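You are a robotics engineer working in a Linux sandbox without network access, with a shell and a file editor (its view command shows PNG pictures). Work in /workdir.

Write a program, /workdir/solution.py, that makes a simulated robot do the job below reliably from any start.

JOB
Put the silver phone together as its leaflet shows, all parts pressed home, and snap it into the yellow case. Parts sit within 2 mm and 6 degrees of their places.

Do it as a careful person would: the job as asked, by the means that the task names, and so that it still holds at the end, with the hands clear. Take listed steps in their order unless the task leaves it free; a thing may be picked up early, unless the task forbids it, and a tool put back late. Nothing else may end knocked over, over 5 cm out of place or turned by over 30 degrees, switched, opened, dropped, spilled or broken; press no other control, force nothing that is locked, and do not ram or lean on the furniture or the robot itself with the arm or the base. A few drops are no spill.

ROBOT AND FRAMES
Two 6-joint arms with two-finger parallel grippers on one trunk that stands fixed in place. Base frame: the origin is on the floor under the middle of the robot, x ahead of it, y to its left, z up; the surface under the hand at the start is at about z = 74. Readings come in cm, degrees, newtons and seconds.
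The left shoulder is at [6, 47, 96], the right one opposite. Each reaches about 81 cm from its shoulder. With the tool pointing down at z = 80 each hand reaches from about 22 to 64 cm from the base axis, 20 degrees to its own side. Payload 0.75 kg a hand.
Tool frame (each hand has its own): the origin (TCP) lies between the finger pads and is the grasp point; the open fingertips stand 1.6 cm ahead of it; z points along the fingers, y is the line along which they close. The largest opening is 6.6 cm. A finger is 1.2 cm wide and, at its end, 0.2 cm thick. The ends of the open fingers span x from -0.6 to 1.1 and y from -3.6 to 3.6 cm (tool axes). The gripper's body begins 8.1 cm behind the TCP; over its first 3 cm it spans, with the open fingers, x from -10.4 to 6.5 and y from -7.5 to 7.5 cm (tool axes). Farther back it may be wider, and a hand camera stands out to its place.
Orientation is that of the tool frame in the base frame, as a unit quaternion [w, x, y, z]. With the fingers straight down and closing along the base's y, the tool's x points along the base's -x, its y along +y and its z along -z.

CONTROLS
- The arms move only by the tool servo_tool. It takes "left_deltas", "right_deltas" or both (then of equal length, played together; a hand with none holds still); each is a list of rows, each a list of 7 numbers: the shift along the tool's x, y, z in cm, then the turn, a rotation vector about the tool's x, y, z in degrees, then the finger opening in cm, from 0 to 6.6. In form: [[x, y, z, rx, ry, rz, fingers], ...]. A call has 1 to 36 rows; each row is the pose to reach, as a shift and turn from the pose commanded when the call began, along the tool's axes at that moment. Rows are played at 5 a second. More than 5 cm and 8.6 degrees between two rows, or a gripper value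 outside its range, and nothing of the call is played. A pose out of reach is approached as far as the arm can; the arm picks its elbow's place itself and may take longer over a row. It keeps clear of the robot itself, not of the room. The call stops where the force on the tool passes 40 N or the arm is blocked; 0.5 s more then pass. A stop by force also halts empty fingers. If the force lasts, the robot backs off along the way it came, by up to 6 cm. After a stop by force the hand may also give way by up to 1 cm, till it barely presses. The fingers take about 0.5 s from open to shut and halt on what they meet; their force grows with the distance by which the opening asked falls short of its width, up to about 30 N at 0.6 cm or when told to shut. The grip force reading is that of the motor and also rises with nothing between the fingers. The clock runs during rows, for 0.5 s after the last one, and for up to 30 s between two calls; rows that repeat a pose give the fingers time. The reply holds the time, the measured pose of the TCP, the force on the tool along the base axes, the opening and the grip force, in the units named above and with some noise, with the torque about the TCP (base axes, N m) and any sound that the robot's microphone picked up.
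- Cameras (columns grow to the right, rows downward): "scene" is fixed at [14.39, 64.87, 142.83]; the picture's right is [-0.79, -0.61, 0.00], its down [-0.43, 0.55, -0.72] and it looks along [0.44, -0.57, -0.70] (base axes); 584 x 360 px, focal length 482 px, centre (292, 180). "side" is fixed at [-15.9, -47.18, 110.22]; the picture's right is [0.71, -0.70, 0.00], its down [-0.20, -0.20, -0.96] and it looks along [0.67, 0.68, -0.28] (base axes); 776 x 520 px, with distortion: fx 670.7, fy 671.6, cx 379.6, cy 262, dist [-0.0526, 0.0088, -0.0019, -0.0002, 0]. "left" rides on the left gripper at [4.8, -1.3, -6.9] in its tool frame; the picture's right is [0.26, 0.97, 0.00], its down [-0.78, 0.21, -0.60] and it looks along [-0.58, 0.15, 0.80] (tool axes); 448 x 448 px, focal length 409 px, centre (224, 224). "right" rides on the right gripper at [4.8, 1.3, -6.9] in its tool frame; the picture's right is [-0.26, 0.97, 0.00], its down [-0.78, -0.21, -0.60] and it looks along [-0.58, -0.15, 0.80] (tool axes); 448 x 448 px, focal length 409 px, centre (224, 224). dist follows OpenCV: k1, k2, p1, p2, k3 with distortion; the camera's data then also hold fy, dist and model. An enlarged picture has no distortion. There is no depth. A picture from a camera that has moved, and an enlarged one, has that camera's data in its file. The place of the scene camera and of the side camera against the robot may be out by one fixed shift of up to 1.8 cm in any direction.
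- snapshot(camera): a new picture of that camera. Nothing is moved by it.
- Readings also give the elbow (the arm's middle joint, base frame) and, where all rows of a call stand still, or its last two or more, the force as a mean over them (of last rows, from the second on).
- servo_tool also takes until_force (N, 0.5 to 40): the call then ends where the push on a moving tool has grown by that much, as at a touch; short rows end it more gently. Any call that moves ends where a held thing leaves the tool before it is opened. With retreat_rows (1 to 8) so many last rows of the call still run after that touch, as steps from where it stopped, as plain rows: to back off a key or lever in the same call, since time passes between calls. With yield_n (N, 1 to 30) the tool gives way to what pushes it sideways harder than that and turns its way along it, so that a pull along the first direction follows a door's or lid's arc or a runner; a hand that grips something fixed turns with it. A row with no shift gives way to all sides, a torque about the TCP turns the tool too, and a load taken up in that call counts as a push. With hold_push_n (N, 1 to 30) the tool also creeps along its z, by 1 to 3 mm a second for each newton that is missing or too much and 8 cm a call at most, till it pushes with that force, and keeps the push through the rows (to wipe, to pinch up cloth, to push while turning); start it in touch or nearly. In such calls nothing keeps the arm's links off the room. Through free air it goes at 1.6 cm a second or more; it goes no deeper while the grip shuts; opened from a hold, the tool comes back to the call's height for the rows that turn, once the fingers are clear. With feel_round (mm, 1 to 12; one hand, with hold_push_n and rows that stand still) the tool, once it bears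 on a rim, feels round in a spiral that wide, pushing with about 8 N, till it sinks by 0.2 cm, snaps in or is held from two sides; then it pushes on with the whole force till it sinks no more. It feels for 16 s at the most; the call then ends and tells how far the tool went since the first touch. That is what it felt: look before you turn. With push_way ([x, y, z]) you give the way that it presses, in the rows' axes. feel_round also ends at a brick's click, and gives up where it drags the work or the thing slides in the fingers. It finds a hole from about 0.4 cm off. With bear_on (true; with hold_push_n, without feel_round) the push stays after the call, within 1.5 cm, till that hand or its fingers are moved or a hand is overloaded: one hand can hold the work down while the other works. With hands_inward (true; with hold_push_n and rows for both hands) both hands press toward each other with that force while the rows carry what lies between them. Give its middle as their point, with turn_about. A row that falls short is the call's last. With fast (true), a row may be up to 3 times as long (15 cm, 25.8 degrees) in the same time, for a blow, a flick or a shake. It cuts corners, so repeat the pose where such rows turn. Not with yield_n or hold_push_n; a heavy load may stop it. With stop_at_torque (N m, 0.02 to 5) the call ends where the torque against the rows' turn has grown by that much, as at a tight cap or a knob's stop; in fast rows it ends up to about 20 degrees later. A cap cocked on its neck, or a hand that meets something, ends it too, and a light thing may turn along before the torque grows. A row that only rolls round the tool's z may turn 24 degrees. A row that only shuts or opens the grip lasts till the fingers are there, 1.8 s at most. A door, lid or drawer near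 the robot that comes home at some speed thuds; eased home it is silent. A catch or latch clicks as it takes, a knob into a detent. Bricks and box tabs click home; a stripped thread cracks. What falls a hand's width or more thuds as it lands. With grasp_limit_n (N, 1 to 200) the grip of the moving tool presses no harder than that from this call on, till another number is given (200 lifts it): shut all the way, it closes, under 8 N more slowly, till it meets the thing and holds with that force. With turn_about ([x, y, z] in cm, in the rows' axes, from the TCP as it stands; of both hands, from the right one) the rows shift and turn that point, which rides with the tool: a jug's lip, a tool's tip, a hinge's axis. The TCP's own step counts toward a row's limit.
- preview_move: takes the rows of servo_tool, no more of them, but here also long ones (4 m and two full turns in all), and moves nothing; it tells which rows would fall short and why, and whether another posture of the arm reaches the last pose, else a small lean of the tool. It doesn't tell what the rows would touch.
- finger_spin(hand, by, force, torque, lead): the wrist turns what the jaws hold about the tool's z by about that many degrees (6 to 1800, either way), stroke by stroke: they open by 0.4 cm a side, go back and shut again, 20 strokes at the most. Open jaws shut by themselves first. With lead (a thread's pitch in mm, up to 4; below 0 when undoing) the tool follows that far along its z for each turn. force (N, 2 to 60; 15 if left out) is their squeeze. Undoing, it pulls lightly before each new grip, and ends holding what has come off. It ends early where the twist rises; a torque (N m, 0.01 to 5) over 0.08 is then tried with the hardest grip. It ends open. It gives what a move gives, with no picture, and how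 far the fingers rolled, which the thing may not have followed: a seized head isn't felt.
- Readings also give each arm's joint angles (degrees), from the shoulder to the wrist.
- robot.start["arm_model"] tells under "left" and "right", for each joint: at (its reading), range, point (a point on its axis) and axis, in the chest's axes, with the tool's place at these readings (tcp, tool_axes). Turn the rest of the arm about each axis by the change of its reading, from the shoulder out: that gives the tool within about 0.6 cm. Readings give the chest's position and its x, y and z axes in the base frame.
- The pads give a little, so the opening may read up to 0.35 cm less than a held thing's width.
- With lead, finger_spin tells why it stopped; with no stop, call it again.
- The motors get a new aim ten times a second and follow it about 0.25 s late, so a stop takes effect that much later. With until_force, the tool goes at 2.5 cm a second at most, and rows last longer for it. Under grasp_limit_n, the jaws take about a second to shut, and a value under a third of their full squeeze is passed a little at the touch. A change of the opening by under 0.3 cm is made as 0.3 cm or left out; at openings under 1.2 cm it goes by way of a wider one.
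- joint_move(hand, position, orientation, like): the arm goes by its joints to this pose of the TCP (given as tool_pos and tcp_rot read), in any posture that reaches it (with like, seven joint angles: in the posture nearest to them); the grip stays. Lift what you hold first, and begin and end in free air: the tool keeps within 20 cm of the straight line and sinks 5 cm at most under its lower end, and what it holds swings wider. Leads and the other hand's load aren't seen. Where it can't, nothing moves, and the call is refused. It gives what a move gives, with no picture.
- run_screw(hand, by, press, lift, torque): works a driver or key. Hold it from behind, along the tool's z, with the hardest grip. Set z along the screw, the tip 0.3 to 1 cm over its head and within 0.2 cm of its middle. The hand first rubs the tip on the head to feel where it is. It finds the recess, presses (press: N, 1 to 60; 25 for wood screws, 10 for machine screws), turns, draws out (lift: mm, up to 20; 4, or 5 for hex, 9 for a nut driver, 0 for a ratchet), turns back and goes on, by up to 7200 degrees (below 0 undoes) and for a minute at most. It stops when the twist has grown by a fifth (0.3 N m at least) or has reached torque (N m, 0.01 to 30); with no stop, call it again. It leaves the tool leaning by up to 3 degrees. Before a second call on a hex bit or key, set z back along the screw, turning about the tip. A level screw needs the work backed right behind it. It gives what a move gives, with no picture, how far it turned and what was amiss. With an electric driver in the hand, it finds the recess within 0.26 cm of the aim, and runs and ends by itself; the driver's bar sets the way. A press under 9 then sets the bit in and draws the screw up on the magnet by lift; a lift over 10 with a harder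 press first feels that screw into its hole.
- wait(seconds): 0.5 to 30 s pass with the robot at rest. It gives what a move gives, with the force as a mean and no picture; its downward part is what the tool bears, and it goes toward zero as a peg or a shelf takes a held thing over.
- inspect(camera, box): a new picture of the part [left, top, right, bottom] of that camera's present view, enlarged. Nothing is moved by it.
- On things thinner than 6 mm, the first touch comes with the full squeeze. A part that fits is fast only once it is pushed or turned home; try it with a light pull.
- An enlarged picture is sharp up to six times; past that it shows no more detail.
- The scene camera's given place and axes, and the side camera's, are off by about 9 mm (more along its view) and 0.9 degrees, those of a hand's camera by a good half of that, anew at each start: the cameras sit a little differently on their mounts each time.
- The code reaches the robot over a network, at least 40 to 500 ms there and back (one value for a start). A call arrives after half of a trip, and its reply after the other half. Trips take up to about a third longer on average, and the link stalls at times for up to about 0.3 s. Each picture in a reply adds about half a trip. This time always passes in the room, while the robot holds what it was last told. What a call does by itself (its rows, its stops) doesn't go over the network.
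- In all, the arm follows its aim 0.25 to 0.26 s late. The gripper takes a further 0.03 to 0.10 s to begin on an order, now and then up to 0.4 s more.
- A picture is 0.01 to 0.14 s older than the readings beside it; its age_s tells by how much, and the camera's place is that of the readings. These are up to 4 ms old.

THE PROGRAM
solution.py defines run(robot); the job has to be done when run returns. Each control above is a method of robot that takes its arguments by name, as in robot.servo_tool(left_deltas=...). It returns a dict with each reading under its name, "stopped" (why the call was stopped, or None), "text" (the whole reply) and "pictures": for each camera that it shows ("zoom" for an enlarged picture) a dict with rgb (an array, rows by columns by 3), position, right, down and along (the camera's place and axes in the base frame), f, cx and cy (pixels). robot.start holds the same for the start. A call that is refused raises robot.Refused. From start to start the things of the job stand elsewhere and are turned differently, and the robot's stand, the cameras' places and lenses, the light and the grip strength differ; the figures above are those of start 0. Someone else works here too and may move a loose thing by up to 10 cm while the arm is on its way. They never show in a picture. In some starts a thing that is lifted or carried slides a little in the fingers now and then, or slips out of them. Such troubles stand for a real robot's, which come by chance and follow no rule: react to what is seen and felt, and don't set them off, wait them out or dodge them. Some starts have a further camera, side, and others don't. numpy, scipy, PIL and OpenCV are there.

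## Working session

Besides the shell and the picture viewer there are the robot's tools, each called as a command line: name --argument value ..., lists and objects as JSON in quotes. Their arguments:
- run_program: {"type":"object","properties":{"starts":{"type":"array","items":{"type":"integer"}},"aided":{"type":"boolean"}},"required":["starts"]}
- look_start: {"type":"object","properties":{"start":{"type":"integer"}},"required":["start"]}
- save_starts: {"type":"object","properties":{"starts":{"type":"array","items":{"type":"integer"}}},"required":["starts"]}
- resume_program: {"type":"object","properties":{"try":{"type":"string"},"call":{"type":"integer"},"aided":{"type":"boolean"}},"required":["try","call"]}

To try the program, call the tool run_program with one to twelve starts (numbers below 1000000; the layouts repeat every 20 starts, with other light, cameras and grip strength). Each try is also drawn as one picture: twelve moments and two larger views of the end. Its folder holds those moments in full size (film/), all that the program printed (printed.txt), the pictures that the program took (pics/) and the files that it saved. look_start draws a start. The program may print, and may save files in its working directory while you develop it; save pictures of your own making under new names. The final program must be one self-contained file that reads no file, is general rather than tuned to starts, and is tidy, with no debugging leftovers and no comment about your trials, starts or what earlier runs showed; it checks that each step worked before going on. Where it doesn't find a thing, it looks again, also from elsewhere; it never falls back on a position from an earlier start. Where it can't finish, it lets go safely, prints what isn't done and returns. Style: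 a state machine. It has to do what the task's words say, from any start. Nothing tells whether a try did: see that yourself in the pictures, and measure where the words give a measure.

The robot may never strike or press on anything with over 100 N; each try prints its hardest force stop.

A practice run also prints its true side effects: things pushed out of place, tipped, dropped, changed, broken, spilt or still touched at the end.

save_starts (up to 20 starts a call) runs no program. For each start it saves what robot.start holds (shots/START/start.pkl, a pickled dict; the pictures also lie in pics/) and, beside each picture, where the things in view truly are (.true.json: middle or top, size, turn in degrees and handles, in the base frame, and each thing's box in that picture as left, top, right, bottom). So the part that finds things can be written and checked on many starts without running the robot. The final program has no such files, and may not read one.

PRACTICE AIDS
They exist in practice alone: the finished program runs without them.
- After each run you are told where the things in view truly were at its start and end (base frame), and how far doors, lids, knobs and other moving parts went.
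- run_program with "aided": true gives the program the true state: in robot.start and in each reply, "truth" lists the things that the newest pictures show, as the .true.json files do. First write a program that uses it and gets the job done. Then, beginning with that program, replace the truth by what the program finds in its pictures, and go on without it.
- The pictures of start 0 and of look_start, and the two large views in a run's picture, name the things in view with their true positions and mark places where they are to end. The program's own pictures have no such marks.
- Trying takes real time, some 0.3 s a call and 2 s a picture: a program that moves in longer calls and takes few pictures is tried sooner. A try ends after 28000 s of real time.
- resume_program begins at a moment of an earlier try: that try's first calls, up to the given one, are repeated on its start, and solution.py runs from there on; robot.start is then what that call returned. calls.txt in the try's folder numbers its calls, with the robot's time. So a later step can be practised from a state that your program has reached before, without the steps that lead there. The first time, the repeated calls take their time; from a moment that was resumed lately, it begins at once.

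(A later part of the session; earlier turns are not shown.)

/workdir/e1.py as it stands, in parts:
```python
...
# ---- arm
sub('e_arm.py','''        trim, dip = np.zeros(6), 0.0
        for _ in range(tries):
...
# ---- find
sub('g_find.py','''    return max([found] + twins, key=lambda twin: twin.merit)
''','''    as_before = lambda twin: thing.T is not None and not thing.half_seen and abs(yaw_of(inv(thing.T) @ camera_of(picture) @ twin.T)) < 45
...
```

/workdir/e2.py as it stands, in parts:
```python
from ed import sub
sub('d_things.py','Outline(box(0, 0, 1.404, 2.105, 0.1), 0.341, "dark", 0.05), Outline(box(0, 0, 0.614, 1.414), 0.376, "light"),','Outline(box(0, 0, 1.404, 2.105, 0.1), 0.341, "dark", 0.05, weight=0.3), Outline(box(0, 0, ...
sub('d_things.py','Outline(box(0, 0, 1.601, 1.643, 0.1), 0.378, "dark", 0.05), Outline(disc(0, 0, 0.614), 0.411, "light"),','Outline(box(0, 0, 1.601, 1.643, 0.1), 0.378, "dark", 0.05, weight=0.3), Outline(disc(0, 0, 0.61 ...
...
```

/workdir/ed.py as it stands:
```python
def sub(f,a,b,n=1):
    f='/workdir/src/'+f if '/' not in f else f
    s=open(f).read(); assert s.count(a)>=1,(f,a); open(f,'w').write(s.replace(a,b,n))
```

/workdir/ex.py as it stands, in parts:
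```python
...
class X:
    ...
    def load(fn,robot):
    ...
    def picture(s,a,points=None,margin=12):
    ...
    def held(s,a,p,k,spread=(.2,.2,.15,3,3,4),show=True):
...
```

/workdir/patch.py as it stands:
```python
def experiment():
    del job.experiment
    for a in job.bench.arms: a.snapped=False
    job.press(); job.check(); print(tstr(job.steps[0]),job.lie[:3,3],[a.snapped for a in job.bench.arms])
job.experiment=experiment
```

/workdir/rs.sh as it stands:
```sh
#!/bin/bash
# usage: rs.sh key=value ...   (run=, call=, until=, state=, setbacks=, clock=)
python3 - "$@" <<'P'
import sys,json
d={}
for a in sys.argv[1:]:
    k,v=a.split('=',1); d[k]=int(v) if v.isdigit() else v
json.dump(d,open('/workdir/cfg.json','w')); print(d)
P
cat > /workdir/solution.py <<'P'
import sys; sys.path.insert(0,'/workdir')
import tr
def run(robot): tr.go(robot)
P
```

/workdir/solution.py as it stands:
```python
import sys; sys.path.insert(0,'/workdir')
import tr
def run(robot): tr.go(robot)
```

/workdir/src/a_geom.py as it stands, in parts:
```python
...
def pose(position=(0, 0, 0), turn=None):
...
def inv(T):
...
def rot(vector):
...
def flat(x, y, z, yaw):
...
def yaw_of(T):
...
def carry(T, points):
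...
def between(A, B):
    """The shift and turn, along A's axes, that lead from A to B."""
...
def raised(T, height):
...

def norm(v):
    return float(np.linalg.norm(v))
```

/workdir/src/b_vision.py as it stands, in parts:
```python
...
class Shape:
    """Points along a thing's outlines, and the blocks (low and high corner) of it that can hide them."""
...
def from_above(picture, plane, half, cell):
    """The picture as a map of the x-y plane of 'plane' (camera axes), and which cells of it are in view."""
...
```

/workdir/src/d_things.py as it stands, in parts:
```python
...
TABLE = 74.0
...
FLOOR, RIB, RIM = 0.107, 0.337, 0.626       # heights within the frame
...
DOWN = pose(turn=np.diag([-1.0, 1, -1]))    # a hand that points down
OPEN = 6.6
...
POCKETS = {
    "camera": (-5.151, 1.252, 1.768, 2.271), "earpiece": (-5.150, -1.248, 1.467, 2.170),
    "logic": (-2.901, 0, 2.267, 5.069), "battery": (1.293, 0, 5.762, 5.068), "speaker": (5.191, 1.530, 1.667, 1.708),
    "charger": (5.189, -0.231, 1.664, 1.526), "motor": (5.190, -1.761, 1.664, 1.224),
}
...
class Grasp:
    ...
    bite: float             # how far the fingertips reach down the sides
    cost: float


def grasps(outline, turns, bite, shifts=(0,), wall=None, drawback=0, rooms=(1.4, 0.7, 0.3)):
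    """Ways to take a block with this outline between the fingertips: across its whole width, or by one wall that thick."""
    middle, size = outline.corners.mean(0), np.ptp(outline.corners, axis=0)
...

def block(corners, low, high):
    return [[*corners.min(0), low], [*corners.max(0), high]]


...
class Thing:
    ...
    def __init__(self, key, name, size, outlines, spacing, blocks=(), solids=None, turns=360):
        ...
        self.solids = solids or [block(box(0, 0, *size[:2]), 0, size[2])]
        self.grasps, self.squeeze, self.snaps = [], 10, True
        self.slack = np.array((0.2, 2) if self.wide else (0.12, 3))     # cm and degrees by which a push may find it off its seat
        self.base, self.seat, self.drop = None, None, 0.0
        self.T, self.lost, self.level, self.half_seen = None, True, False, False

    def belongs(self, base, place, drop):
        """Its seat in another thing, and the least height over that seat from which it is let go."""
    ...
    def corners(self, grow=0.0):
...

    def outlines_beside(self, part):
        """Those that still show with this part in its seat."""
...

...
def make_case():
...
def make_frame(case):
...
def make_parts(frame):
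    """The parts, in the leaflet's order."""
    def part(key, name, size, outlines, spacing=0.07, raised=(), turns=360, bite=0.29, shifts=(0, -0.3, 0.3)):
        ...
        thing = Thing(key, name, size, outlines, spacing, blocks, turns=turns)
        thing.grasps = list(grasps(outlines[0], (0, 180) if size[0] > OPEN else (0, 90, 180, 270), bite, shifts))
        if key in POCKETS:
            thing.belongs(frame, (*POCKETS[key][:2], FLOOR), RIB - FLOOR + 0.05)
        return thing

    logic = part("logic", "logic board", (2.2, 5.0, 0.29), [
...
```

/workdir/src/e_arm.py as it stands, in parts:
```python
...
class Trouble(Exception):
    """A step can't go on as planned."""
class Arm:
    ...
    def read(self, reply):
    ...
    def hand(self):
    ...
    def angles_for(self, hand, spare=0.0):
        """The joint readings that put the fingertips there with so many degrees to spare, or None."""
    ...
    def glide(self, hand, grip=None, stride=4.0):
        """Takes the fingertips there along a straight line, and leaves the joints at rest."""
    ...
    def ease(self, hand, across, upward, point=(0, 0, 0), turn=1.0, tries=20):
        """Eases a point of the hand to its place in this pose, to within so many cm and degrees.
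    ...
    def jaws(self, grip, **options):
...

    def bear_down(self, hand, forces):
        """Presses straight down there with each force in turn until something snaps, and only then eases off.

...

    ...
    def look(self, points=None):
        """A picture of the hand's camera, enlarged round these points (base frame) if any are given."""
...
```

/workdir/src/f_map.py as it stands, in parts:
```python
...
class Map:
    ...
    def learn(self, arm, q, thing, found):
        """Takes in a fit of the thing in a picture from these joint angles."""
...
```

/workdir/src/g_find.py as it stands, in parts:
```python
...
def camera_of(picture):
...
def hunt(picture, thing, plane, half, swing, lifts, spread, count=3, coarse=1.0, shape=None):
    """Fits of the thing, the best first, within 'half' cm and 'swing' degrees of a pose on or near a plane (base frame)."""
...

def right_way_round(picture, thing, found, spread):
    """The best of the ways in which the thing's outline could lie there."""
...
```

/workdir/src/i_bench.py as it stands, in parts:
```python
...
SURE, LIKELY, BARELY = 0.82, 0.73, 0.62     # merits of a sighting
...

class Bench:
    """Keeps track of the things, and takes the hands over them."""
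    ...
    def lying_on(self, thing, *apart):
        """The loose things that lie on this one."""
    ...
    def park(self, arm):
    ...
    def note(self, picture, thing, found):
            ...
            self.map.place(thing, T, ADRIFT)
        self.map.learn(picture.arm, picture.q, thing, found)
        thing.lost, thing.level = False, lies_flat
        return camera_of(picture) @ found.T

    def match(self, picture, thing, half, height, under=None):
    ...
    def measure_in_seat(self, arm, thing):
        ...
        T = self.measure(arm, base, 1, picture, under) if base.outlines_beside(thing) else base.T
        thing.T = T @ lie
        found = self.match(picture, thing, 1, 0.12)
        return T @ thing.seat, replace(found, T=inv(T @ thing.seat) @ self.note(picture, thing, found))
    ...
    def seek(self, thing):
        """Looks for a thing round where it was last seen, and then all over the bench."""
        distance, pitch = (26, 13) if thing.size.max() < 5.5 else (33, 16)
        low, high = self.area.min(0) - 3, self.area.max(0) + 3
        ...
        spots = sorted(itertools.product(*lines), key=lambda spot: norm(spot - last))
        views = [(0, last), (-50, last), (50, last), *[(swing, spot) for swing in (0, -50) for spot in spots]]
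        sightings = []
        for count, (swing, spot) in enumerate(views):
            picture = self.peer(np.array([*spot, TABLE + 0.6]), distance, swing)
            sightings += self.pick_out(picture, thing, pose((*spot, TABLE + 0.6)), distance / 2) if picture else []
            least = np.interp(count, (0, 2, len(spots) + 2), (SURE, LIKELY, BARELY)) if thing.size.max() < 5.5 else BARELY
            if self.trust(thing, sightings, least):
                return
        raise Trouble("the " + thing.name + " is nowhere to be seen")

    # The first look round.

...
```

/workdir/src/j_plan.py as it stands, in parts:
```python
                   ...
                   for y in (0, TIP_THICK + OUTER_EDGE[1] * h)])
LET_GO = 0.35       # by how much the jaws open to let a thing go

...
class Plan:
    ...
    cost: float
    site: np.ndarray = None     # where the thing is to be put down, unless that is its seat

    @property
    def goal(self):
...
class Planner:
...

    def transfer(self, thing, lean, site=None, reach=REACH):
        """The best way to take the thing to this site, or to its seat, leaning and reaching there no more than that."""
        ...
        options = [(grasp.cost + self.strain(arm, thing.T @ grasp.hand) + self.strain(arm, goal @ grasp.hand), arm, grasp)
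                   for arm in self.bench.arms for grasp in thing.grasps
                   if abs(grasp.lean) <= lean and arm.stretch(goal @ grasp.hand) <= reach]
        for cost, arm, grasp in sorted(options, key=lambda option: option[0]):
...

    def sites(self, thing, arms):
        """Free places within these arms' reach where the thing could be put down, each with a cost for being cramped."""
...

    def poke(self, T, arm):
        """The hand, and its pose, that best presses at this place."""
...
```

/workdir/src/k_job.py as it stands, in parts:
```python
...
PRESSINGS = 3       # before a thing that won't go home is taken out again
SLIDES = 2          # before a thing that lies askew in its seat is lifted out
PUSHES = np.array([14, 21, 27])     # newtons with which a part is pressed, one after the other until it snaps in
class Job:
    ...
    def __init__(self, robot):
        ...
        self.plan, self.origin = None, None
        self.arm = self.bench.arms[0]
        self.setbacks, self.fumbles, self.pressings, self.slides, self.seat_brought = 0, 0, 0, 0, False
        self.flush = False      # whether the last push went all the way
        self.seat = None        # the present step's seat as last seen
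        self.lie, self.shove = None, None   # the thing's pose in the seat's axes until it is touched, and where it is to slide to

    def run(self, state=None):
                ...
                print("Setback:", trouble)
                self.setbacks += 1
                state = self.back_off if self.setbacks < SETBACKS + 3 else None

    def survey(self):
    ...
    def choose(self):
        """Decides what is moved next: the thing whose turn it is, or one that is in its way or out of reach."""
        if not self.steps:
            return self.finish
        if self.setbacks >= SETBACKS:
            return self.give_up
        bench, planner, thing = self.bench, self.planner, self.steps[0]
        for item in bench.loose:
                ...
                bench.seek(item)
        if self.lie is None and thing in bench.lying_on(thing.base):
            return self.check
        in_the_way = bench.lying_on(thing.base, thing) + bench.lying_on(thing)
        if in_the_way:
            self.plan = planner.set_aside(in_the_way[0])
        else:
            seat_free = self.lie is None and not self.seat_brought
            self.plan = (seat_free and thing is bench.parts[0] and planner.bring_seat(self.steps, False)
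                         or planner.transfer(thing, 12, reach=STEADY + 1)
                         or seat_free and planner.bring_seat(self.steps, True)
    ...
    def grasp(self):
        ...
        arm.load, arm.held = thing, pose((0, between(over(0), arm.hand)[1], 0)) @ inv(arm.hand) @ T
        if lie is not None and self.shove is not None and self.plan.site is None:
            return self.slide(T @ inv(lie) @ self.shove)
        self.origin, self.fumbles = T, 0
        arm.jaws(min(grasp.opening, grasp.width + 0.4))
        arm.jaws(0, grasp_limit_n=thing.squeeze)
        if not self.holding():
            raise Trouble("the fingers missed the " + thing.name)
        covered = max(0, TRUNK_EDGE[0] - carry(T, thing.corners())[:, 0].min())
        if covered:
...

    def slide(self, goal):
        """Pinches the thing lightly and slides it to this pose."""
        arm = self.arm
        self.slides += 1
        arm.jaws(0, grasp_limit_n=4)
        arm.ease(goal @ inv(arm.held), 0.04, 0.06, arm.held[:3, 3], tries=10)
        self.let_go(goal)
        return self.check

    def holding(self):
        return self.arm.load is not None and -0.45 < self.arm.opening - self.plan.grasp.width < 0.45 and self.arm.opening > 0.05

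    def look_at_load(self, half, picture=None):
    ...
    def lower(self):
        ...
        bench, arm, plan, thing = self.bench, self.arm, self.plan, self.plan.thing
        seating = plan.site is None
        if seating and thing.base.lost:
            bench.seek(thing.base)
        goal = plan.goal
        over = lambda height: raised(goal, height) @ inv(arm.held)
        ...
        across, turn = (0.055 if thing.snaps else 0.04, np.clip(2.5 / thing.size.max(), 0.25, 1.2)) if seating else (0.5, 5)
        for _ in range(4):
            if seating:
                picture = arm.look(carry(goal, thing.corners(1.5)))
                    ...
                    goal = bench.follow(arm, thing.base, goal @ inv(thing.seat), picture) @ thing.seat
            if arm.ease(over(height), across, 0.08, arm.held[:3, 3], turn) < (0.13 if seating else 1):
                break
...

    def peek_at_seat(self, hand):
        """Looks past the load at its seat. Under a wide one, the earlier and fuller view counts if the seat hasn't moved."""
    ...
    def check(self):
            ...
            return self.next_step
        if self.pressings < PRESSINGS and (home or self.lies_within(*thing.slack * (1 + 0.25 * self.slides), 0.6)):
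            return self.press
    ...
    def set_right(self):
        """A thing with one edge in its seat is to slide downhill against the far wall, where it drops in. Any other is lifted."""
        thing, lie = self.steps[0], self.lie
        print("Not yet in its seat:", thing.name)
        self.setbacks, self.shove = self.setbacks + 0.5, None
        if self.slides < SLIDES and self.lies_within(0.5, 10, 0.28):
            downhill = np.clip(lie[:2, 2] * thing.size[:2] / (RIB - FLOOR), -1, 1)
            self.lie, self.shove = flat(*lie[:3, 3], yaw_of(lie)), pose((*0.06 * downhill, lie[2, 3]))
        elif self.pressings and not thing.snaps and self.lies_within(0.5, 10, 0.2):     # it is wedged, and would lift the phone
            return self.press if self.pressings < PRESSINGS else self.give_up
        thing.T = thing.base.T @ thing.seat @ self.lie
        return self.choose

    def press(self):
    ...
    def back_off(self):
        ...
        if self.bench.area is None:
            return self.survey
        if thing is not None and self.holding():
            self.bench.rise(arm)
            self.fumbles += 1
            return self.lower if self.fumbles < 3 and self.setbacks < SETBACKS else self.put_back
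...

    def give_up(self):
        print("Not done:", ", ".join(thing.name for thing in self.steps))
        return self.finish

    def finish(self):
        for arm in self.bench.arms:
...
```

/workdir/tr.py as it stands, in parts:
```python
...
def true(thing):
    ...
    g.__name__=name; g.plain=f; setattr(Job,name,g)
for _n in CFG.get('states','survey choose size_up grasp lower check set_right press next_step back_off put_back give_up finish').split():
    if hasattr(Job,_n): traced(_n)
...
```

```bash
cd /workdir && ls old; ls runs | tail -30; ls runs/060_start40 | grep ck_ | sort -t_ -k2 -n | tr '\n' ' '; python3 - <<'P'
import json,glob
for f in sorted(glob.glob('/workdir/shots/0/*.true.json'))[:1]+sorted(glob.glob('/workdir/shots/0/pics/*.true.json'))[:1]:
    d=json.load(open(f))
    for t in (d if isinstance(d,list) else d.get('things',d)): print(t)
P
```

```text
ba.py
cen.py
ex.py
pm.py
pv.pkl
pv2.pkl
src2
src_ctx10
src_ctx6
src_ctx7
src_ctx8
src_ctx9
t1.py
t10.py
t11.py
t12.py
t13.py
t14.py
t15.py
t16.py
t17.py
t18.py
t19.py
t2.py
t3.py
t4.py
t5.py
t6.py
t7.py
t8.py
t9.py
views12.pkl
x0.py
x1.py
053_start3
053_start8
054_start22
054_start25
054_start29
054_start30
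055_start40
055_start42
055_start44
055_start45
055_start49
055_start50
055_start51
055_start52
055_start53
055_start56
056_start45
057_start45
058_start45
059_start45
060_start40
060_start41
060_start43
060_start44
060_start46
060_start49
060_start50
060_start52
061_start44
062_start44
ck_0.pkl s0124_check_logic.jpg s0135_check_logic.jpg s0170_check_shield.jpg s0181_check_shield.jpg s0232_check_earpiece.jpg s0243_check_earpiece.jpg s0277_check_camera.jpg s0288_check_camera.jpg ck_72.pkl ck_84.pkl ck_93.pkl ck_112.pkl ck_124.pkl ck_129.pkl ck_135.pkl ck_137.pkl ck_155.pkl ck_170.pkl ck_175.pkl ck_181.pkl ck_183.pkl ck_198.pkl ck_199.pkl ck_201.pkl ck_204.pkl ck_216.pkl ck_232.pkl ck_237.pkl ck_243.pkl ck_248.pkl ck_250.pkl ck_264.pkl ck_277.pkl ck_282.pkl ck_288.pkl ck_290.pkl ck_502.pkl ck_710.pkl ck_918.pkl ck_1126.pkl ck_1337.pkl ck_1546.pkl ck_1750.pkl {'name': 'yellow phone case', 'centre': [48.8, 7.9, 74.4], 'size': [13.3, 6.4, 0.9], 'yaw': -98.0, 'tilt': 0, 'foot_top_z': [74.0, 74.9], 'box': [40, 72, 192, 170]}
{'name': 'earpiece speaker', 'centre': [36.5, 33.9, 75.5], 'size': [1.4, 2.1, 0.4], 'yaw': 19.0, 'tilt': 0, 'foot_top_z': [75.3, 75.7], 'box': [424, 42, 448, 63]}
{'name': 'square loudspeaker', 'centre': [46.5, -13.7, 75.5], 'size': [1.6, 1.6, 0.4], 'yaw': -113.0, 'tilt': 0, 'foot_top_z': [75.3, 75.7]}
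{'name': 'vibration motor', 'centre': [45.4, -19.1, 75.5], 'size': [1.6, 1.2, 0.4], 'yaw': -21.0, 'tilt': 0, 'foot_top_z': [75.3, 75.7]}
{'name': 'silver phone frame', 'centre': [34.5, 6.3, 74.3], 'size': [12.8, 5.9, 0.6], 'yaw': -106.0, 'tilt': 0, 'foot_top_z': [74.0, 74.6], 'box': [123, 0, 181, 22]}
{'name': 'green logic board', 'centre': [47.4, 26.4, 75.4], 'size': [2.2, 5.0, 0.3], 'yaw': -71.0, 'tilt': 0, 'foot_top_z': [75.3, 75.6], 'box': [298, 125, 322, 172]}
{'name': 'steel shield lid', 'centre': [47.0, 32.1, 75.4], 'size': [1.9, 1.7, 0.1], 'yaw': -57.0, 'tilt': 0, 'foot_top_z': [75.3, 75.4], 'box': [354, 145, 375, 165]}
{'name': 'camera module', 'centre': [45.0, 36.7, 75.5], 'size': [1.7, 2.2, 0.4], 'yaw': -80.0, 'tilt': 0, 'foot_top_z': [75.3, 75.7], 'box': [406, 135, 431, 157]}
{'name': 'blue charging board', 'centre': [48.3, -6.1, 75.2], 'size': [1.6, 1.5, 0.4], 'yaw': 94.0, 'tilt': 170, 'foot_top_z': [74.9, 75.6]}
{'name': 'slim red battery', 'centre': [46.9, -4.6, 74.6], 'size': [5.7, 5.0, 0.4], 'yaw': -10.0, 'tilt': 10, 'foot_top_z': [74.0, 75.3]}
{'name': 'black touch screen', 'centre': [54.8, -15.3, 75.4], 'size': [12.7, 5.8, 0.3], 'yaw': -104.0, 'tilt': 0, 'foot_top_z': [75.3, 75.6]}
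{'name': 'square parts board', 'centre': [51.4, -14.6, 74.6], 'size': [17.0, 17.0, 1.3], 'yaw': -101.0, 'tilt': 0, 'foot_top_z': [74.0, 75.3]}
{'name': 'square parts board', 'centre': [42.2, 30.0, 74.6], 'size': [17.0, 17.0, 1.3], 'yaw': -71.0, 'tilt': 0, 'foot_top_z': [74.0, 75.3], 'box': [268, 0, 448, 186]}
{'name': 'smartphone leaflet', 'centre': [67.1, 22.0, 87.3], 'size': [42.0, 19.3, 26.5], 'yaw': -97.0, 'tilt': 0, 'foot_top_z': [74.0, 100.5], 'box': [0, 170, 409, 448]}
{'name': 'blue silicone pad', 'centre': [42.0, -48.8, 75.4], 'size': [12.8, 5.9, 0.3], 'yaw': -88.0, 'tilt': 0, 'foot_top_z': [75.3, 75.6]}
```

```bash
cd /workdir && : > patch.py && python3 - <<'P'
from ed import sub
# --- nothing lies under the table or deeper than the frame's floor
sub('i_bench.py',"""        self.map.learn(picture.arm, picture.q, thing, found)
        thing.lost, thing.level = False, lies_flat
""","""        self.map.learn(picture.arm, picture.q, thing, found)
        thing.T = raised(thing.T, max(0, TABLE - thing.T[2, 3]))
        thing.lost, thing.level = False, lies_flat
""")
sub('i_bench.py',"""        thing.T = T @ lie
        found = self.match""","""        thing.T = T @ raised(lie, max(0, FLOOR - lie[2, 3]))
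        found = self.match""")
# --- nudges
sub('d_things.py',"""    cost: float


def grasps""","""    cost: float
    pinches: bool = True    # or else the jaws stay wide open, and one finger pushes


def grasps""")
sub('d_things.py',"""def block(corners, low, high):""","""def nudges(outline, shifts):
    \"\"\"Ways to set one finger against that edge of a block which has come to rest on a rib.\"\"\"
    edge = replace(outline, z=outline.z + (RIB - FLOOR) / 2)
    return [replace(grasp, pinches=False) for span in (5.75, 3.2) if span > np.ptp(outline.corners, axis=0).max()
            for grasp in grasps(edge, (0, 90, 180, 270), 0.22, shifts, span, 1, (0.45,))]


def block(corners, low, high):""")
sub('d_things.py',"""        self.grasps, self.squeeze, self.snaps = [], 10, True
""","""        self.grasps, self.nudges, self.squeeze, self.snaps = [], [], 10, True
""")
sub('d_things.py',"""            thing.belongs(frame, (*POCKETS[key][:2], FLOOR), RIB - FLOOR + 0.05)
""","""            thing.belongs(frame, (*POCKETS[key][:2], FLOOR), RIB - FLOOR + 0.05)
            thing.nudges = [] if raised else nudges(outlines[0], shifts)
""")
sub('j_plan.py',"""    site: np.ndarray = None     # where the thing is to be put down, unless that is its seat
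""","""    site: np.ndarray = None     # where the thing is to be put down, unless that is its seat
    shove: np.ndarray = None    # for a thing that is slid rather than lifted: the pose to aim at, in its seat's axes
""")
sub('j_plan.py',"""    def transfer(self, thing, lean, site=None, reach=REACH):""","""    def transfer(self, thing, lean, site=None, reach=REACH, ways=None):""")
sub('j_plan.py',"""for arm in self.bench.arms for grasp in thing.grasps
                   if abs""","""for arm in self.bench.arms for grasp in ways or thing.grasps
                   if abs""")
sub('j_plan.py',"""    def sites(self, thing, arms):""","""    def slide(self, thing, lie):
        \"\"\"A plan that slides a thing with one edge on a rib downhill, against the far wall of its seat, where it drops in.\"\"\"
        axis = np.argmax(np.abs(lie[:2, 3]))
        side = np.sign(lie[axis, 3])
        ways = [replace(grasp, cost=grasp.cost + 3 * abs(grasp.hand[axis, 1])) for grasp in thing.grasps]
        ways += [grasp for grasp in thing.nudges if abs(grasp.hand[axis, 1]) > 0.5 and grasp.hand[axis, 3] * side < 0]
        plan = self.transfer(thing, 35, ways=ways)
        if plan and plan.grasp.pinches:
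            plan.shove = pose((*0.06 * np.clip(lie[:2, 2] * thing.size[:2] / (RIB - FLOOR), -1, 1), lie[2, 3]))
        elif plan:
            plan.shove = pose(lie[:3, 3])
            plan.shove[axis, 3] = -side * ((plan.grasp.opening - plan.grasp.width) / 2 + 0.09)
        return plan

    def sites(self, thing, arms):""")
sub('k_job.py',"SLIDES = 2 ","SLIDES = 3 ")
sub('k_job.py',"""        self.lie, self.shove = None, None   # the thing's pose in the seat's axes until it is touched, and where it is to slide to
""","""        self.lie = None         # the thing's pose in the seat's axes, until it is touched
""")
sub('k_job.py',"""        if lie is not None and self.shove is not None and self.plan.site is None:
            return self.slide(T @ inv(lie) @ self.shove)
""","""        if self.plan.shove is not None:
            self.seat = T @ inv(lie)
            return self.slide
""")
sub('k_job.py','''    def slide(self, goal):
        """Pinches the thing lightly and slides it to this pose."""
        arm = self.arm
        self.slides += 1
        arm.jaws(0, grasp_limit_n=4)
        arm.ease(goal @ inv(arm.held), 0.04, 0.06, arm.held[:3, 3], tries=10)
        self.let_go(goal)
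        return self.check

    def holding(self):
        return self.arm.load is not None and -0.45 < self.arm.opening - self.plan.grasp.width < 0.45 and self.arm.opening > 0.05
''','''    def slide(self):
        """Slides the thing into its seat, lightly pinched or pushed by one finger."""
        arm = self.arm
        self.slides += 1
        if self.plan.grasp.pinches:
            arm.jaws(0, grasp_limit_n=4)
        arm.ease(self.seat @ self.plan.shove @ inv(arm.held), 0.04, 0.06, arm.held[:3, 3], tries=10)
        self.let_go(raised(self.seat, 0.08))
        return self.check

    def holding(self):
        arm = self.arm
        return arm.load is not None and arm.grip == 0 and arm.opening > 0.05 and abs(arm.opening - self.plan.grasp.width) < 0.45
''')
sub('k_job.py',"""        for _ in range(4):
            if seating:""","""        for _ in range(6):
            if seating:""")
sub('k_job.py',"arm.held[:3, 3], turn) < (0.13","arm.held[:3, 3], turn, 10) < (0.13")
sub('k_job.py',"(1 + 0.25 * self.slides)","(1 + 0.18 * self.slides)")
sub('k_job.py','''        """A thing with one edge in its seat is to slide downhill against the far wall, where it drops in. Any other is lifted."""
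        thing, lie = self.steps[0], self.lie
        print("Not yet in its seat:", thing.name)
        self.setbacks, self.shove = self.setbacks + 0.5, None
        if self.slides < SLIDES and self.lies_within(0.5, 10, 0.28):
            downhill = np.clip(lie[:2, 2] * thing.size[:2] / (RIB - FLOOR), -1, 1)
            self.lie, self.shove = flat(*lie[:3, 3], yaw_of(lie)), pose((*0.06 * downhill, lie[2, 3]))
        elif self.pressings and not thing.snaps and self.lies_within(0.5, 10, 0.2):     # it is wedged, and would lift the phone
            return self.press if self.pressings < PRESSINGS else self.give_up
        thing.T = thing.base.T @ thing.seat @ self.lie
        return self.choose
''','''        """A thing with one edge in its seat is to be slid home. Any other is lifted out and laid in anew."""
        thing, lie = self.steps[0], self.lie
        print("Not yet in its seat:", thing.name)
        self.setbacks += 0.5
        if self.slides < SLIDES and self.lies_within(0.5, 10, 0.28):
            level = flat(*lie[:3, 3], yaw_of(lie))
            thing.T = thing.base.T @ thing.seat @ level
            self.plan = self.planner.slide(thing, lie)
            if self.plan:
                self.arm, self.lie = self.plan.arm, level
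                return self.grasp
        if self.pressings and not thing.snaps and self.lies_within(0.5, 10, 0.2):       # it is wedged, and would lift the phone
            return self.press if self.pressings < PRESSINGS else self.give_up
        thing.T = thing.base.T @ thing.seat @ lie
        return self.choose
''')
P
grep -n "nudge(" src/*.py | head -3; cat dev.py | head -30; cat runs/056_start45/solution.py
```

```text
src/a_geom.py:54:def nudge(T, step):
src/b_vision.py:169:    return nudge(first.T, np.linalg.solve(first.info + second.info + np.diag([4, 4, 4, 0.01, 0.01, 0.01]), pull))
src/b_vision.py:210:            T, pull = nudge(T, step), pull - info @ step
import glob,pickle,sys
for _f in sorted(glob.glob('/workdir/src/[a-w]_*.py')): exec(compile(open(_f).read(),_f,'exec'))
from vu import sheet
def draw(pic,shape,T,found=None,crop=True,size=None,r=1):
    im=pic.rgb.astype(np.uint8).copy()
    im[pic.clear==0]=im[pic.clear==0]//2+np.array([0,0,60],np.uint8)
    P,vis=shape.seen_from(inv(T)[:3,3]); px=pic.project(carry(T,P))
    x0=y0=0; k=1
    if crop:
        lo=np.maximum(px.min(0)-25,0).astype(int); hi=np.minimum(px.max(0)+25,im.shape[1::-1]).astype(int)
        if (hi-lo).min()>10: im=im[lo[1]:hi[1],lo[0]:hi[0]]; px=px-lo
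    if size:
        k=size/max(im.shape[:2]); im=cv2.resize(im,None,fx=k,fy=k,interpolation=cv2.INTER_CUBIC if k>1 else cv2.INTER_AREA); px=(px+.5)*k-.5
    im=np.ascontiguousarray(im)
    for j in np.flatnonzero(vis):
        c=(255,0,255) if found is None else (0,255,255) if np.isnan(found[j]) else (0,255,0) if found[j]>.5 else (255,0,0)
        cv2.circle(im,tuple(np.round(px[j].clip(-9999,9999)*16).astype(int).tolist()),int(r*16),c,-1,cv2.LINE_AA,4)
    return im
def truthT(t): return flat(t['centre'][0],t['centre'][1],t['foot_top_z'][0],t['yaw'])
def ortho(pic,T,z,half,cell,grid=1.0):
    v,c=from_above(pic,T@pose((0,0,z)),half,cell); v=np.ascontiguousarray(v[::-1].astype(np.uint8)); n=len(v)
    for k in range(-int(half/grid),int(half/grid)+1):
        p=int(round(n//2+k*grid/cell))
        for j in range(-int(half/grid),int(half/grid)+1):
            q=int(round(n//2+j*grid/cell)); cv2.drawMarker(v,(p,q),(255,0,0) if k and j else (0,255,0),cv2.MARKER_CROSS,5,1)
    return v
def Q(q): return Rotation.from_quat([q[1],q[2],q[3],q[0]]).as_matrix()
import json,time
np.set_printoptions(precision=2,suppress=True,linewidth=200)
def loadpic(fn):
import sys; sys.path.insert(0,'/workdir')
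from dev import *
def facing(p,az,el,roll):
    z=np.array([np.cos(np.radians(az))*np.cos(np.radians(el)),np.sin(np.radians(az))*np.cos(np.radians(el)),np.sin(np.radians(el))])
    x=np.array([0,0,1.])-z*z[2]; x/=norm(x)
    return pose(p,np.c_[x,np.cross(z,x),z])@flat(0,0,0,roll)
def run(robot):
    L,R=[Arm(robot,s) for s in ('left','right')]
    for a in (L,R): a.reset_aim(); a.glide(a.berth)
    L.glide(facing((38,8,92),-90,0,180),1.5); R.glide(facing((38,-8,92),90,0,90),3.0)
    L.glide(facing((38,0,88),-90,0,180)); R.glide(facing((38,-8,88),90,0,90))
    print('L',L.hand[:3,3],L.q.round(),'R',R.hand[:3,3],R.q.round())
    ims=[R.look().rgb.astype(np.uint8),L.look().rgb.astype(np.uint8)]
    r=robot.preview_move(right_deltas=[[0,0,z,0,0,0,3.0] for z in (2,4,5,6,7,7.5,8,8.5,9)])
    print(r['text'][:900])
    for y in (-5,-3,-2,-1,0,0.5,1):
        try: R.glide(facing((38,y,88),90,0,90),stride=1); print(y,R.hand[:3,3],R.force)
        except Trouble as e: print(y,'TROUBLE',e,R.hand[:3,3]); break
    ims+=[R.look().rgb.astype(np.uint8),np.asarray(robot.snapshot(camera='scene')['pictures']['scene']['rgb'])]
    sheet(ims,'x.jpg',4,400)
```

```bash
cd /workdir && sed -i 's/nudges/prods/g' src/*.py && python3 - <<'P'
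from ed import sub
sub('d_things.py',"""        self.T, self.lost, self.level, self.half_seen = None, True, False, False
""","""        self.T, self.lost, self.level, self.half_seen = None, True, False, False
        self.face_down, self.reverse = False, None      # shape, solids, grasps and symmetry the other way up
""")
sub('d_things.py',"""    def outlines_beside(self, part):""","""    def turn_over(self):
        \"\"\"From now on the thing is taken to lie the other way up.\"\"\"
        (self.shape, self.solids, self.grasps, self.turns), self.reverse = self.reverse, (self.shape, self.solids, self.grasps, self.turns)
        self.face_down = not self.face_down

    def outlines_beside(self, part):""")
sub('d_things.py',"""        thing.grasps = list(grasps(outlines[0], (0, 180) if size[0] > OPEN else (0, 90, 180, 270), bite, shifts))
""","""        ways = (0, 180) if size[0] > OPEN else (0, 90, 180, 270)
        thing.grasps = list(grasps(outlines[0], ways, bite, shifts))
        back = replace(outlines[0], z=size[2], foot=size[2] + outlines[0].foot - outlines[0].z, weight=1)
        thing.reverse = Shape([back], spacing), thing.solids, list(grasps(back, ways, 0.27)), 180
""")
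sub('i_bench.py',"""class Bench:""","""class Gone(Trouble):
    def __init__(self, thing):
        super().__init__("the " + thing.name + " is nowhere to be seen")


class Bench:""")
sub('i_bench.py','''        """Looks for a thing round where it was last seen, and then all over the bench."""
''','''        """Looks for a thing round where it was last seen, then all over the bench, and at last for its back as well."""
''')
sub('i_bench.py',"""for swing in (0, -50) for spot in spots]]
        sightings = []
        for count, (swing, spot) in enumerate(views):
            picture = self.peer(np.array([*spot, TABLE + 0.6]), distance, swing)
            sightings += self.pick_out(picture, thing, pose((*spot, TABLE + 0.6)), distance / 2) if picture else []
""","""for swing in (0, -50, 35) for spot in spots]]
        sightings = []
        if thing.face_down:
            thing.turn_over()
        for count, (swing, spot) in enumerate(views):
            plane = pose((*spot, TABLE + 0.6))
            picture = self.peer(plane[:3, 3], distance, swing)
            if picture is None:
                continue
            sightings += self.pick_out(picture, thing, plane, distance / 2)
""")
sub('i_bench.py',"""                return
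        raise Trouble("the " + thing.name + " is nowhere to be seen")
""","""                return
            if count > len(spots) + 2 and thing.reverse and self.find_back(picture, thing, plane, distance / 2):
                return
        raise Gone(thing)

    def find_back(self, picture, thing, plane, half):
        \"\"\"Looks whether a part lies face down here. Its back is a plain rectangle, as the risers and the frame's pockets are.\"\"\"
        thing.turn_over()
        sightings = self.pick_out(self.shaded(picture, [other for other in (self.frame, *self.risers) if not other.lost]), thing, plane, half)
        if not self.trust(thing, [(zoom, found) for zoom, found in sightings if is_plain(zoom, thing, found.T)], SURE):
            thing.turn_over()
        return thing.face_down
""")
sub('g_find.py',"""def right_way_round(""","""def is_plain(picture, thing, T):
    \"\"\"Whether the top of the thing, at this pose in the camera's axes, is all of one colour.\"\"\"
    view, clear = from_above(picture, T @ pose((0, 0, thing.size[2])), thing.size[:2].min() / 2 - 0.15, 0.05)
    return clear.mean() > 0.5 and view[clear].std(0).max() < 10


def right_way_round(""")
sub('a_geom.py',"""def norm(v):""","""def backed(T, distance):
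    return T @ pose((0, 0, -distance))


def norm(v):""")
sub('j_plan.py',"""    def poke(self, T, arm):""","""    def meeting(self, giver, taker):
        \"\"\"Poses in which the hands face each other with their jaws crossed, and the giver's load between them.\"\"\"
        facing = rot([-math.copysign(90, giver.shoulder[1] - taker.shoulder[1]), 0, 0])
        for x, swing, roll, cross in itertools.product((38, 35, 42, 46), (0, 20, -20), range(0, 360, 90), (90, -90)):
            T = flat(x, 0, MEETING, swing) @ pose(turn=facing) @ flat(0, 0, 0, roll)
            giving = T @ inv(giver.held)
            taking = T @ flat(0, 0, 0, yaw_of(giver.held @ DOWN) + cross)
            if all(arm.angles_for(pose_, 5) is not None and self.strain(arm, pose_) < 1 for arm, hand in ((giver, giving), (taker, taking))
                   for pose_ in (hand, raised(backed(hand, 8), 6))):
                return giving, taking
        raise Trouble("the hands can't meet")

    def serves(self, arm, hand):
        return self.strain(arm, hand) < 1 and self.reaches(arm, hand)

    def resting_place(self, thing, arm, grasp):
        \"\"\"A free place near its seat where this arm can set down a thing that it holds so.\"\"\"
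        drawback = lambda site: self.awkward([arm], site) + 0.05 * norm(site[:2, 3] - thing.base.T[:2, 3])
        for _, site in sorted(self.sites(thing, [arm]), key=lambda entry: entry[0] + drawback(entry[1])):
            if self.serves(arm, site @ grasp.hand):
                return raised(site, 0.15)
        raise Trouble("there is no room for the " + thing.name)

    def poke(self, T, arm):""")
sub('j_plan.py',"""LET_GO = 0.35 ""","""MEETING = TABLE + 12.5      # the height at which one hand passes a thing to the other
LET_GO = 0.35 """)
sub('k_job.py',"""        self.arm = self.bench.arms[0]
""","""        self.arm, self.helper = self.bench.arms[0], None        # the arm at work, and the other one while their hands meet
""")
sub('k_job.py',"""                self.setbacks += 1
                state = self.back_off if self.setbacks < SETBACKS + 3 else None
""","""                self.setbacks += 6 if isinstance(trouble, Gone) else 1
                state = self.back_off if self.setbacks < SETBACKS + 9 else None
        print("Not done: " + ", ".join(thing.name for thing in self.steps) if self.steps else "The phone is put together and in its case.")
""")
sub('k_job.py',"""        if not self.steps:
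            return self.finish
        if self.setbacks >= SETBACKS:
            return self.give_up
""","""        if not self.steps or self.setbacks >= SETBACKS:
            return self.finish
""")
sub('k_job.py',"else self.give_up","else self.finish")
sub('k_job.py',"""    def give_up(self):
        print("Not done:", ", ".join(thing.name for thing in self.steps))
        return self.finish

""","")
sub('k_job.py',"""        if not self.steps:
            print("The phone is put together and sits in its case.")
""","")
sub('k_job.py',"""        if self.lie is None and thing in bench.lying_on(thing.base):
            return self.check
""","""        if self.lie is None and not thing.face_down and thing in bench.lying_on(thing.base):
            return self.check
""")
sub('k_job.py',"""            self.plan = planner.set_aside(in_the_way[0])
        else:
""","""            self.plan = planner.set_aside(in_the_way[0])
        elif thing.face_down:
            self.plan = planner.pick_up(thing)
        else:
""")
sub('j_plan.py',"""    def slide(self, thing, lie):""","""    def pick_up(self, thing):
        \"\"\"A plan that only takes hold of the thing.\"\"\"
        plan = self.transfer(thing, 12, thing.T) or self.transfer(thing, 35, thing.T, UTMOST)
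        return plan and replace(plan, site=None)

    def slide(self, thing, lie):""")
sub('k_job.py',"""        if self.plan.shove is not None:
            self.seat = T @ inv(lie)
            return self.slide
        self.origin, self.fumbles = T, 0
        arm.jaws(min(grasp.opening, grasp.width + 0.4))
        arm.jaws(0, grasp_limit_n=thing.squeeze)
""","""        self.origin, self.fumbles = T, 0
        if self.plan.shove is not None:
            self.seat = T @ inv(lie)
            return self.slide
        arm.clasp(grasp, thing.squeeze)
""")
sub('e_arm.py',"""    def bear_down(""","""    def clasp(self, grasp, squeeze):
        self.jaws(min(grasp.opening, grasp.width + 0.4))
        self.jaws(0, grasp_limit_n=squeeze)

    def holds(self, width):
        return self.grip == 0 and self.opening > 0.05 and abs(self.opening - width) < 0.45

    def bear_down(""")
sub('k_job.py',"""        arm = self.arm
        return arm.load is not None and arm.grip == 0 and arm.opening > 0.05 and abs(arm.opening - self.plan.grasp.width) < 0.45
""","""        return self.arm.load is not None and self.arm.holds(self.plan.grasp.width)
""")
sub('k_job.py',"""        seating = plan.site is None
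        if seating and thing.base.lost:""","""        seating = plan.site is None
        if seating and thing.face_down:
            return self.offer
        if seating and thing.base.lost:""")
sub('k_job.py',"""    def peek_at_seat(self, hand):""",'''    def offer(self):
        """Holds a thing that lay face down out to the other hand."""
        giver = self.arm
        taker = next(arm for arm in self.bench.arms if arm is not giver)
        self.bench.park(taker)
        giving, taking = self.planner.meeting(giver, taker)
        giver.glide(raised(giver.hand, giving[2, 3] + 6 - giver.hand[2, 3]), stride=3)
        giver.glide(raised(backed(giving, 8), 6), stride=3)
        giver.glide(giving, stride=2)
        self.look_at_load(0.15)
        self.helper, taker.parked = taker, False
        taker.glide(raised(backed(taking, 8), 6), OPEN)
        taker.glide(backed(taking, 3.5), stride=2)
        return self.take_over

    def take_over(self):
        """The other hand takes the thing from its face's side."""
        giver, taker, thing = self.arm, self.helper, self.plan.thing
        face = copy.copy(thing)
        face.turn_over()
        T = self.sight_face(face, giver.hand @ giver.held @ pose((0, 0, thing.size[2]), rot([180, 0, 0])), 1.5, 180)
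        grasp = min(face.grasps, key=lambda way: way.cost + norm(between(taker.hand, T @ way.hand)[3:]) / 10)
        site = self.planner.resting_place(face, taker, grasp)
        for gap in (1.2, 0.6, 0, 0):
            taker.glide(backed(T @ grasp.hand, gap + 0.1), grasp.opening, 0.6)
            if taker.ease(backed(T @ grasp.hand, gap), 0.08 + gap / 10, 0.08 + gap / 10, turn=3) == math.inf:
                raise Trouble("the fingers can't get beside the " + thing.name)
            T = self.sight_face(face, T, 0.2 + gap / 3, 3)
        taker.clasp(grasp, thing.squeeze)
        if not taker.holds(grasp.width):
            raise Trouble("the fingers missed the " + thing.name)
        thing.turn_over()
        giver.load, taker.load, taker.held = None, thing, inv(taker.hand) @ T
        self.arm, self.helper, self.plan, self.origin = taker, giver, Plan(thing, taker, grasp, 0), site
        self.part_hands()
        self.look_at_load(0.25)
        return self.lower if self.planner.serves(taker, self.plan.goal @ grasp.hand) else self.put_back

    def sight_face(self, face, T, half, swing):
        picture = self.helper.look(carry(T, face.corners(half)))
        fits = hunt(picture, face, T, half, swing, (-half / 2, 0, half / 2), (half, half, half, 4, 4, 4))
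        if not fits or fits[0].score < 0.55:
            raise Trouble("the face of the " + face.name + " can't be made out")
        return camera_of(picture) @ fits[0].T

    def part_hands(self):
        """The helper lets go and draws back, and the arm at work turns its hand down again."""
        arm, helper, self.helper = self.arm, self.helper, None
        helper.jaws(helper.opening + 1.2)
        helper.glide(backed(helper.hand, 2), stride=1)
        helper.glide(raised(backed(helper.hand, 6), 6), OPEN)
        self.bench.park(helper)
        arm.glide(raised(backed(arm.hand, 8), 6), stride=3)
        arm.glide(flat(*arm.hand[:3, 3], 0) @ DOWN, stride=3)

    def peek_at_seat(self, hand):''')
sub('k_job.py',"""            return self.survey
        if thing is not None and self.holding():""","""            return self.survey
        if self.helper is not None:
            self.part_hands()
        if thing is not None and self.holding():""")
P
sed -i "s/back_off put_back give_up finish/back_off put_back slide offer take_over finish/" tr.py
cat > patch.py <<'P'
_b=job.bench
if not hasattr(_b.case,'face_down'):
    _c=make_case(); _f=make_frame(_c); _new={t.key:t for t in [_c,_f,*make_parts(_f)]}
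    for _t in [*_b.boards,_b.pad,*_b.risers,_b.case,_b.frame,*_b.parts]:
        _n=_new.get(_t.key); _t.face_down=False; _t.reverse=_n and _n.reverse; _t.prods=_n.prods if _n else []
        for _g in _t.grasps: _g.pinches=True
    _k=len(_f.solids)
    if not any(np.allclose(np.array(_f.solids[4]),np.array(s)) for s in _b.frame.solids): _b.frame.solids=list(_b.frame.solids)+_f.solids[4:16]
    _b.frame.slack=_f.slack
    for _a in _b.arms: _a.snaps=int(getattr(_a,'snapped',False))+getattr(_a,'snaps',0)
    job.helper=None
    if job.plan is not None: job.plan.shove=None
P
cat > t50.py <<'P'
from t40 import *
job,name,truth=pickle.load(open('runs/060_start40/ck_290.pkl','rb')); exec(open('patch.py').read())
b=job.bench; L,R=b.arms; th=job.steps[0]; th.turn_over()
for giver,taker in ((L,R),(R,L)):
  for g in th.grasps:
    if g.opening-g.width>1 and g.lean in (0,12,-22,35):
        giver.held=inv(g.hand); t=time.time()
        try:
            a,c=job.planner.meeting(giver,taker); print(giver.side,round(yaw_of(g.hand@DOWN)),g.lean,a[:3,3],a[:3,2],c[:3,2],'dot y',round(a[:3,1]@c[:3,1],2),giver.angles_for(a).round(),taker.angles_for(c).round(),round(time.time()-t,2))
        except Trouble as e: print(giver.side,g.lean,e)
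P
python3 t50.py
```

```text
left 0 0 [38.    0.15 86.5 ] [ 0. -1. -0.] [0. 1. 0.] dot y 0.0 [ 37.  46. 103. 128.  72. -64.] [  39.   46.  104.  125.   71. -155.] 0.02
left 0 12 [38.    0.21 86.5 ] [-0.21 -0.98 -0.  ] [0. 1. 0.] dot y 0.0 [ 34.  50.  92. 113.  77. -54.] [  39.   46.  104.  125.   71. -155.] 0.02
left 0 -22 [38.    0.26 86.5 ] [ 0.37 -0.93 -0.  ] [0. 1. 0.] dot y 0.0 [ 46.  42. 115. 162.  70. -80.] [  39.   46.  104.  125.   71. -155.] 0.02
left 0 35 [38.    0.32 86.5 ] [-0.57 -0.82 -0.  ] [0. 1. 0.] dot y 0.0 [ 32.  62.  64.  93.  92. -35.] [  39.   46.  104.  125.   71. -155.] 0.02
left 90 0 [38.    0.15 86.5 ] [ 0. -1. -0.] [0. 1. 0.] dot y 0.0 [ 37.  46. 104. 129.  73. 115.] [  39.   46.  104.  125.   71. -155.] 0.03
left 90 12 [38.    0.21 86.5 ] [ 0.21 -0.98 -0.  ] [0. 1. 0.] dot y 0.0 [ 42.  43. 112. 147.  71. 106.] [  39.   46.  104.  125.   71. -155.] 0.03
left 90 -22 [38.    0.26 86.5 ] [ 0.   -0.93 -0.37] [0. 1. 0.] dot y 0.0 [ 38.  35. 104. 111.  49.  44.] [ 38.  46. 103. 124.  71. -64.] 0.02
left 90 35 [38.    0.32 86.5 ] [ 0.   -0.82 -0.57] [0. 1. 0.] dot y 0.0 [  41.   31.  100.   87.   38. -112.] [ 39.  46. 105. 125.  72. 115.] 0.03
left 180 0 [38.    0.15 86.5 ] [ 0. -1. -0.] [0. 1. 0.] dot y 0.0 [ 37.  46. 104. 129.  73. 115.] [  39.   46.  104.  125.   71. -155.] 0.03
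left 180 12 [38.    0.21 86.5 ] [ 0.21 -0.98 -0.  ] [0. 1. 0.] dot y 0.0 [ 42.  43. 112. 147.  71. 106.] [  39.   46.  104.  125.   71. -155.] 0.03
left 180 -22 [38.    0.26 86.5 ] [-0.37 -0.93 -0.  ] [0. 1. 0.] dot y 0.0 [ 32.  54.  84. 103.  83. 133.] [  39.   46.  104.  125.   71. -155.] 0.03
left 180 35 [38.    0.32 86.5 ] [ 0.   -0.82 -0.57] [0. 1. 0.] dot y 0.0 [  41.   31.  100.   87.   38. -112.] [ 39.  46. 105. 125.  72. 115.] 0.02
left -90 0 [38.    0.15 86.5 ] [ 0. -1. -0.] [0. 1. 0.] dot y 0.0 [  37.   45.  104.  129.   72. -154.] [ 39.  46. 105. 125.  72. 115.] 0.02
left -90 12 [38.    0.21 86.5 ] [ 0.   -0.98 -0.21] [0. 1. 0.] dot y 0.0 [  37.   39.  105.  121.   59. -146.] [ 39.  46. 105. 125.  72. 115.] 0.02
left -90 -22 [38.    0.26 86.5 ] [ 0.37 -0.93  0.  ] [0. 1. 0.] dot y 0.0 [ 46.  42. 115. 162.  70. -80.] [  39.   46.  104.  125.   71. -155.] 0.03
left -90 35 [38.    0.32 86.5 ] [ 0.   -0.82 -0.57] [0. 1. 0.] dot y 0.0 [  41.   31.  100.   87.   38. -112.] [ 39.  46. 105. 125.  72. 115.] 0.02
right 0 0 [38.   -0.15 86.5 ] [ 0.  1. -0.] [ 0. -1.  0.] dot y 0.0 [ 38.  46. 103. 124.  71. -64.] [  37.   45.  104.  129.   72. -154.] 0.03
right 0 12 [38.   -0.21 86.5 ] [-0.21  0.98 -0.  ] [ 0. -1.  0.] dot y 0.0 [ 35.  50.  93. 108.  76. -54.] [  37.   45.  104.  129.   72. -154.] 0.02
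right 0 -22 [38.   -0.26 86.5 ] [ 0.37  0.93 -0.  ] [ 0. -1.  0.] dot y 0.0 [ 48.  42. 116. 158.  69. -81.] [  37.   45.  104.  129.   72. -154.] 0.03
right 0 35 [38.   -0.32 86.5 ] [-0.57  0.82 -0.  ] [ 0. -1.  0.] dot y 0.0 [ 33.  62.  65.  89.  91. -36.] [  37.   45.  104.  129.   72. -154.] 0.02
right 90 0 [38.   -0.15 86.5 ] [ 0.  1. -0.] [ 0. -1.  0.] dot y 0.0 [  38.   45.  104.  124.   71. -155.] [ 37.  46. 103. 128.  72. -64.] 0.02
right 90 12 [38.   -0.21 86.5 ] [-0.    0.98 -0.21] [ 0. -1.  0.] dot y 0.0 [  39.   39.  106.  116.   58. -147.] [ 37.  46. 103. 128.  72. -64.] 0.02
right 90 -22 [38.   -0.26 86.5 ] [-0.37  0.93 -0.  ] [ 0. -1.  0.] dot y 0.0 [ 34.  54.  85.  99.  82. 132.] [  37.   45.  104.  129.   72. -154.] 0.02
right 90 35 [38.   -0.32 86.5 ] [-0.    0.82 -0.57] [ 0. -1.  0.] dot y 0.0 [  43.   31.  100.   83.   37. -112.] [ 37.  46. 103. 128.  72. -64.] 0.02
right 180 0 [38.   -0.15 86.5 ] [ 0.  1. -0.] [ 0. -1.  0.] dot y 0.0 [ 39.  46. 105. 125.  72. 114.] [  37.   45.  104.  129.   72. -154.] 0.02
right 180 12 [38.   -0.21 86.5 ] [ 0.21  0.98 -0.  ] [ 0. -1.  0.] dot y 0.0 [ 44.  43. 112. 143.  70. 105.] [  37.   45.  104.  129.   72. -154.] 0.02
right 180 -22 [38.   -0.26 86.5 ] [-0.37  0.93 -0.  ] [ 0. -1.  0.] dot y 0.0 [ 34.  54.  85.  99.  82. 132.] [  37.   45.  104.  129.   72. -154.] 0.02
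right 180 35 [38.   -0.32 86.5 ] [-0.57  0.82  0.  ] [ 0. -1.  0.] dot y 0.0 [ 33.  62.  65.  89.  91. -36.] [  37.   45.  104.  129.   72. -154.] 0.04
right -90 0 [38.   -0.15 86.5 ] [ 0.  1. -0.] [ 0. -1.  0.] dot y 0.0 [ 38.  46. 103. 124.  71. -64.] [  37.   45.  104.  129.   72. -154.] 0.03
right -90 12 [38.   -0.21 86.5 ] [-0.21  0.98 -0.  ] [ 0. -1.  0.] dot y 0.0 [ 35.  50.  93. 108.  76. -54.] [  37.   45.  104.  129.   72. -154.] 0.03
right -90 -22 [38.   -0.26 86.5 ] [-0.    0.93 -0.37] [ 0. -1.  0.] dot y 0.0 [ 40.  35. 105. 106.  48.  43.] [ 37.  46. 104. 129.  73. 115.] 0.02
right -90 35 [38.   -0.32 86.5 ] [-0.57  0.82  0.  ] [ 0. -1.  0.] dot y 0.0 [ 33.  62.  65.  89.  91. -36.] [  37.   45.  104.  129.   72. -154.] 0.03
```

```bash
cd /workdir && ./rs.sh run=060_start40 call=290 until=motor setbacks=4
```

```text
{'run': '060_start40', 'call': 290, 'until': 'motor', 'setbacks': 4}
```

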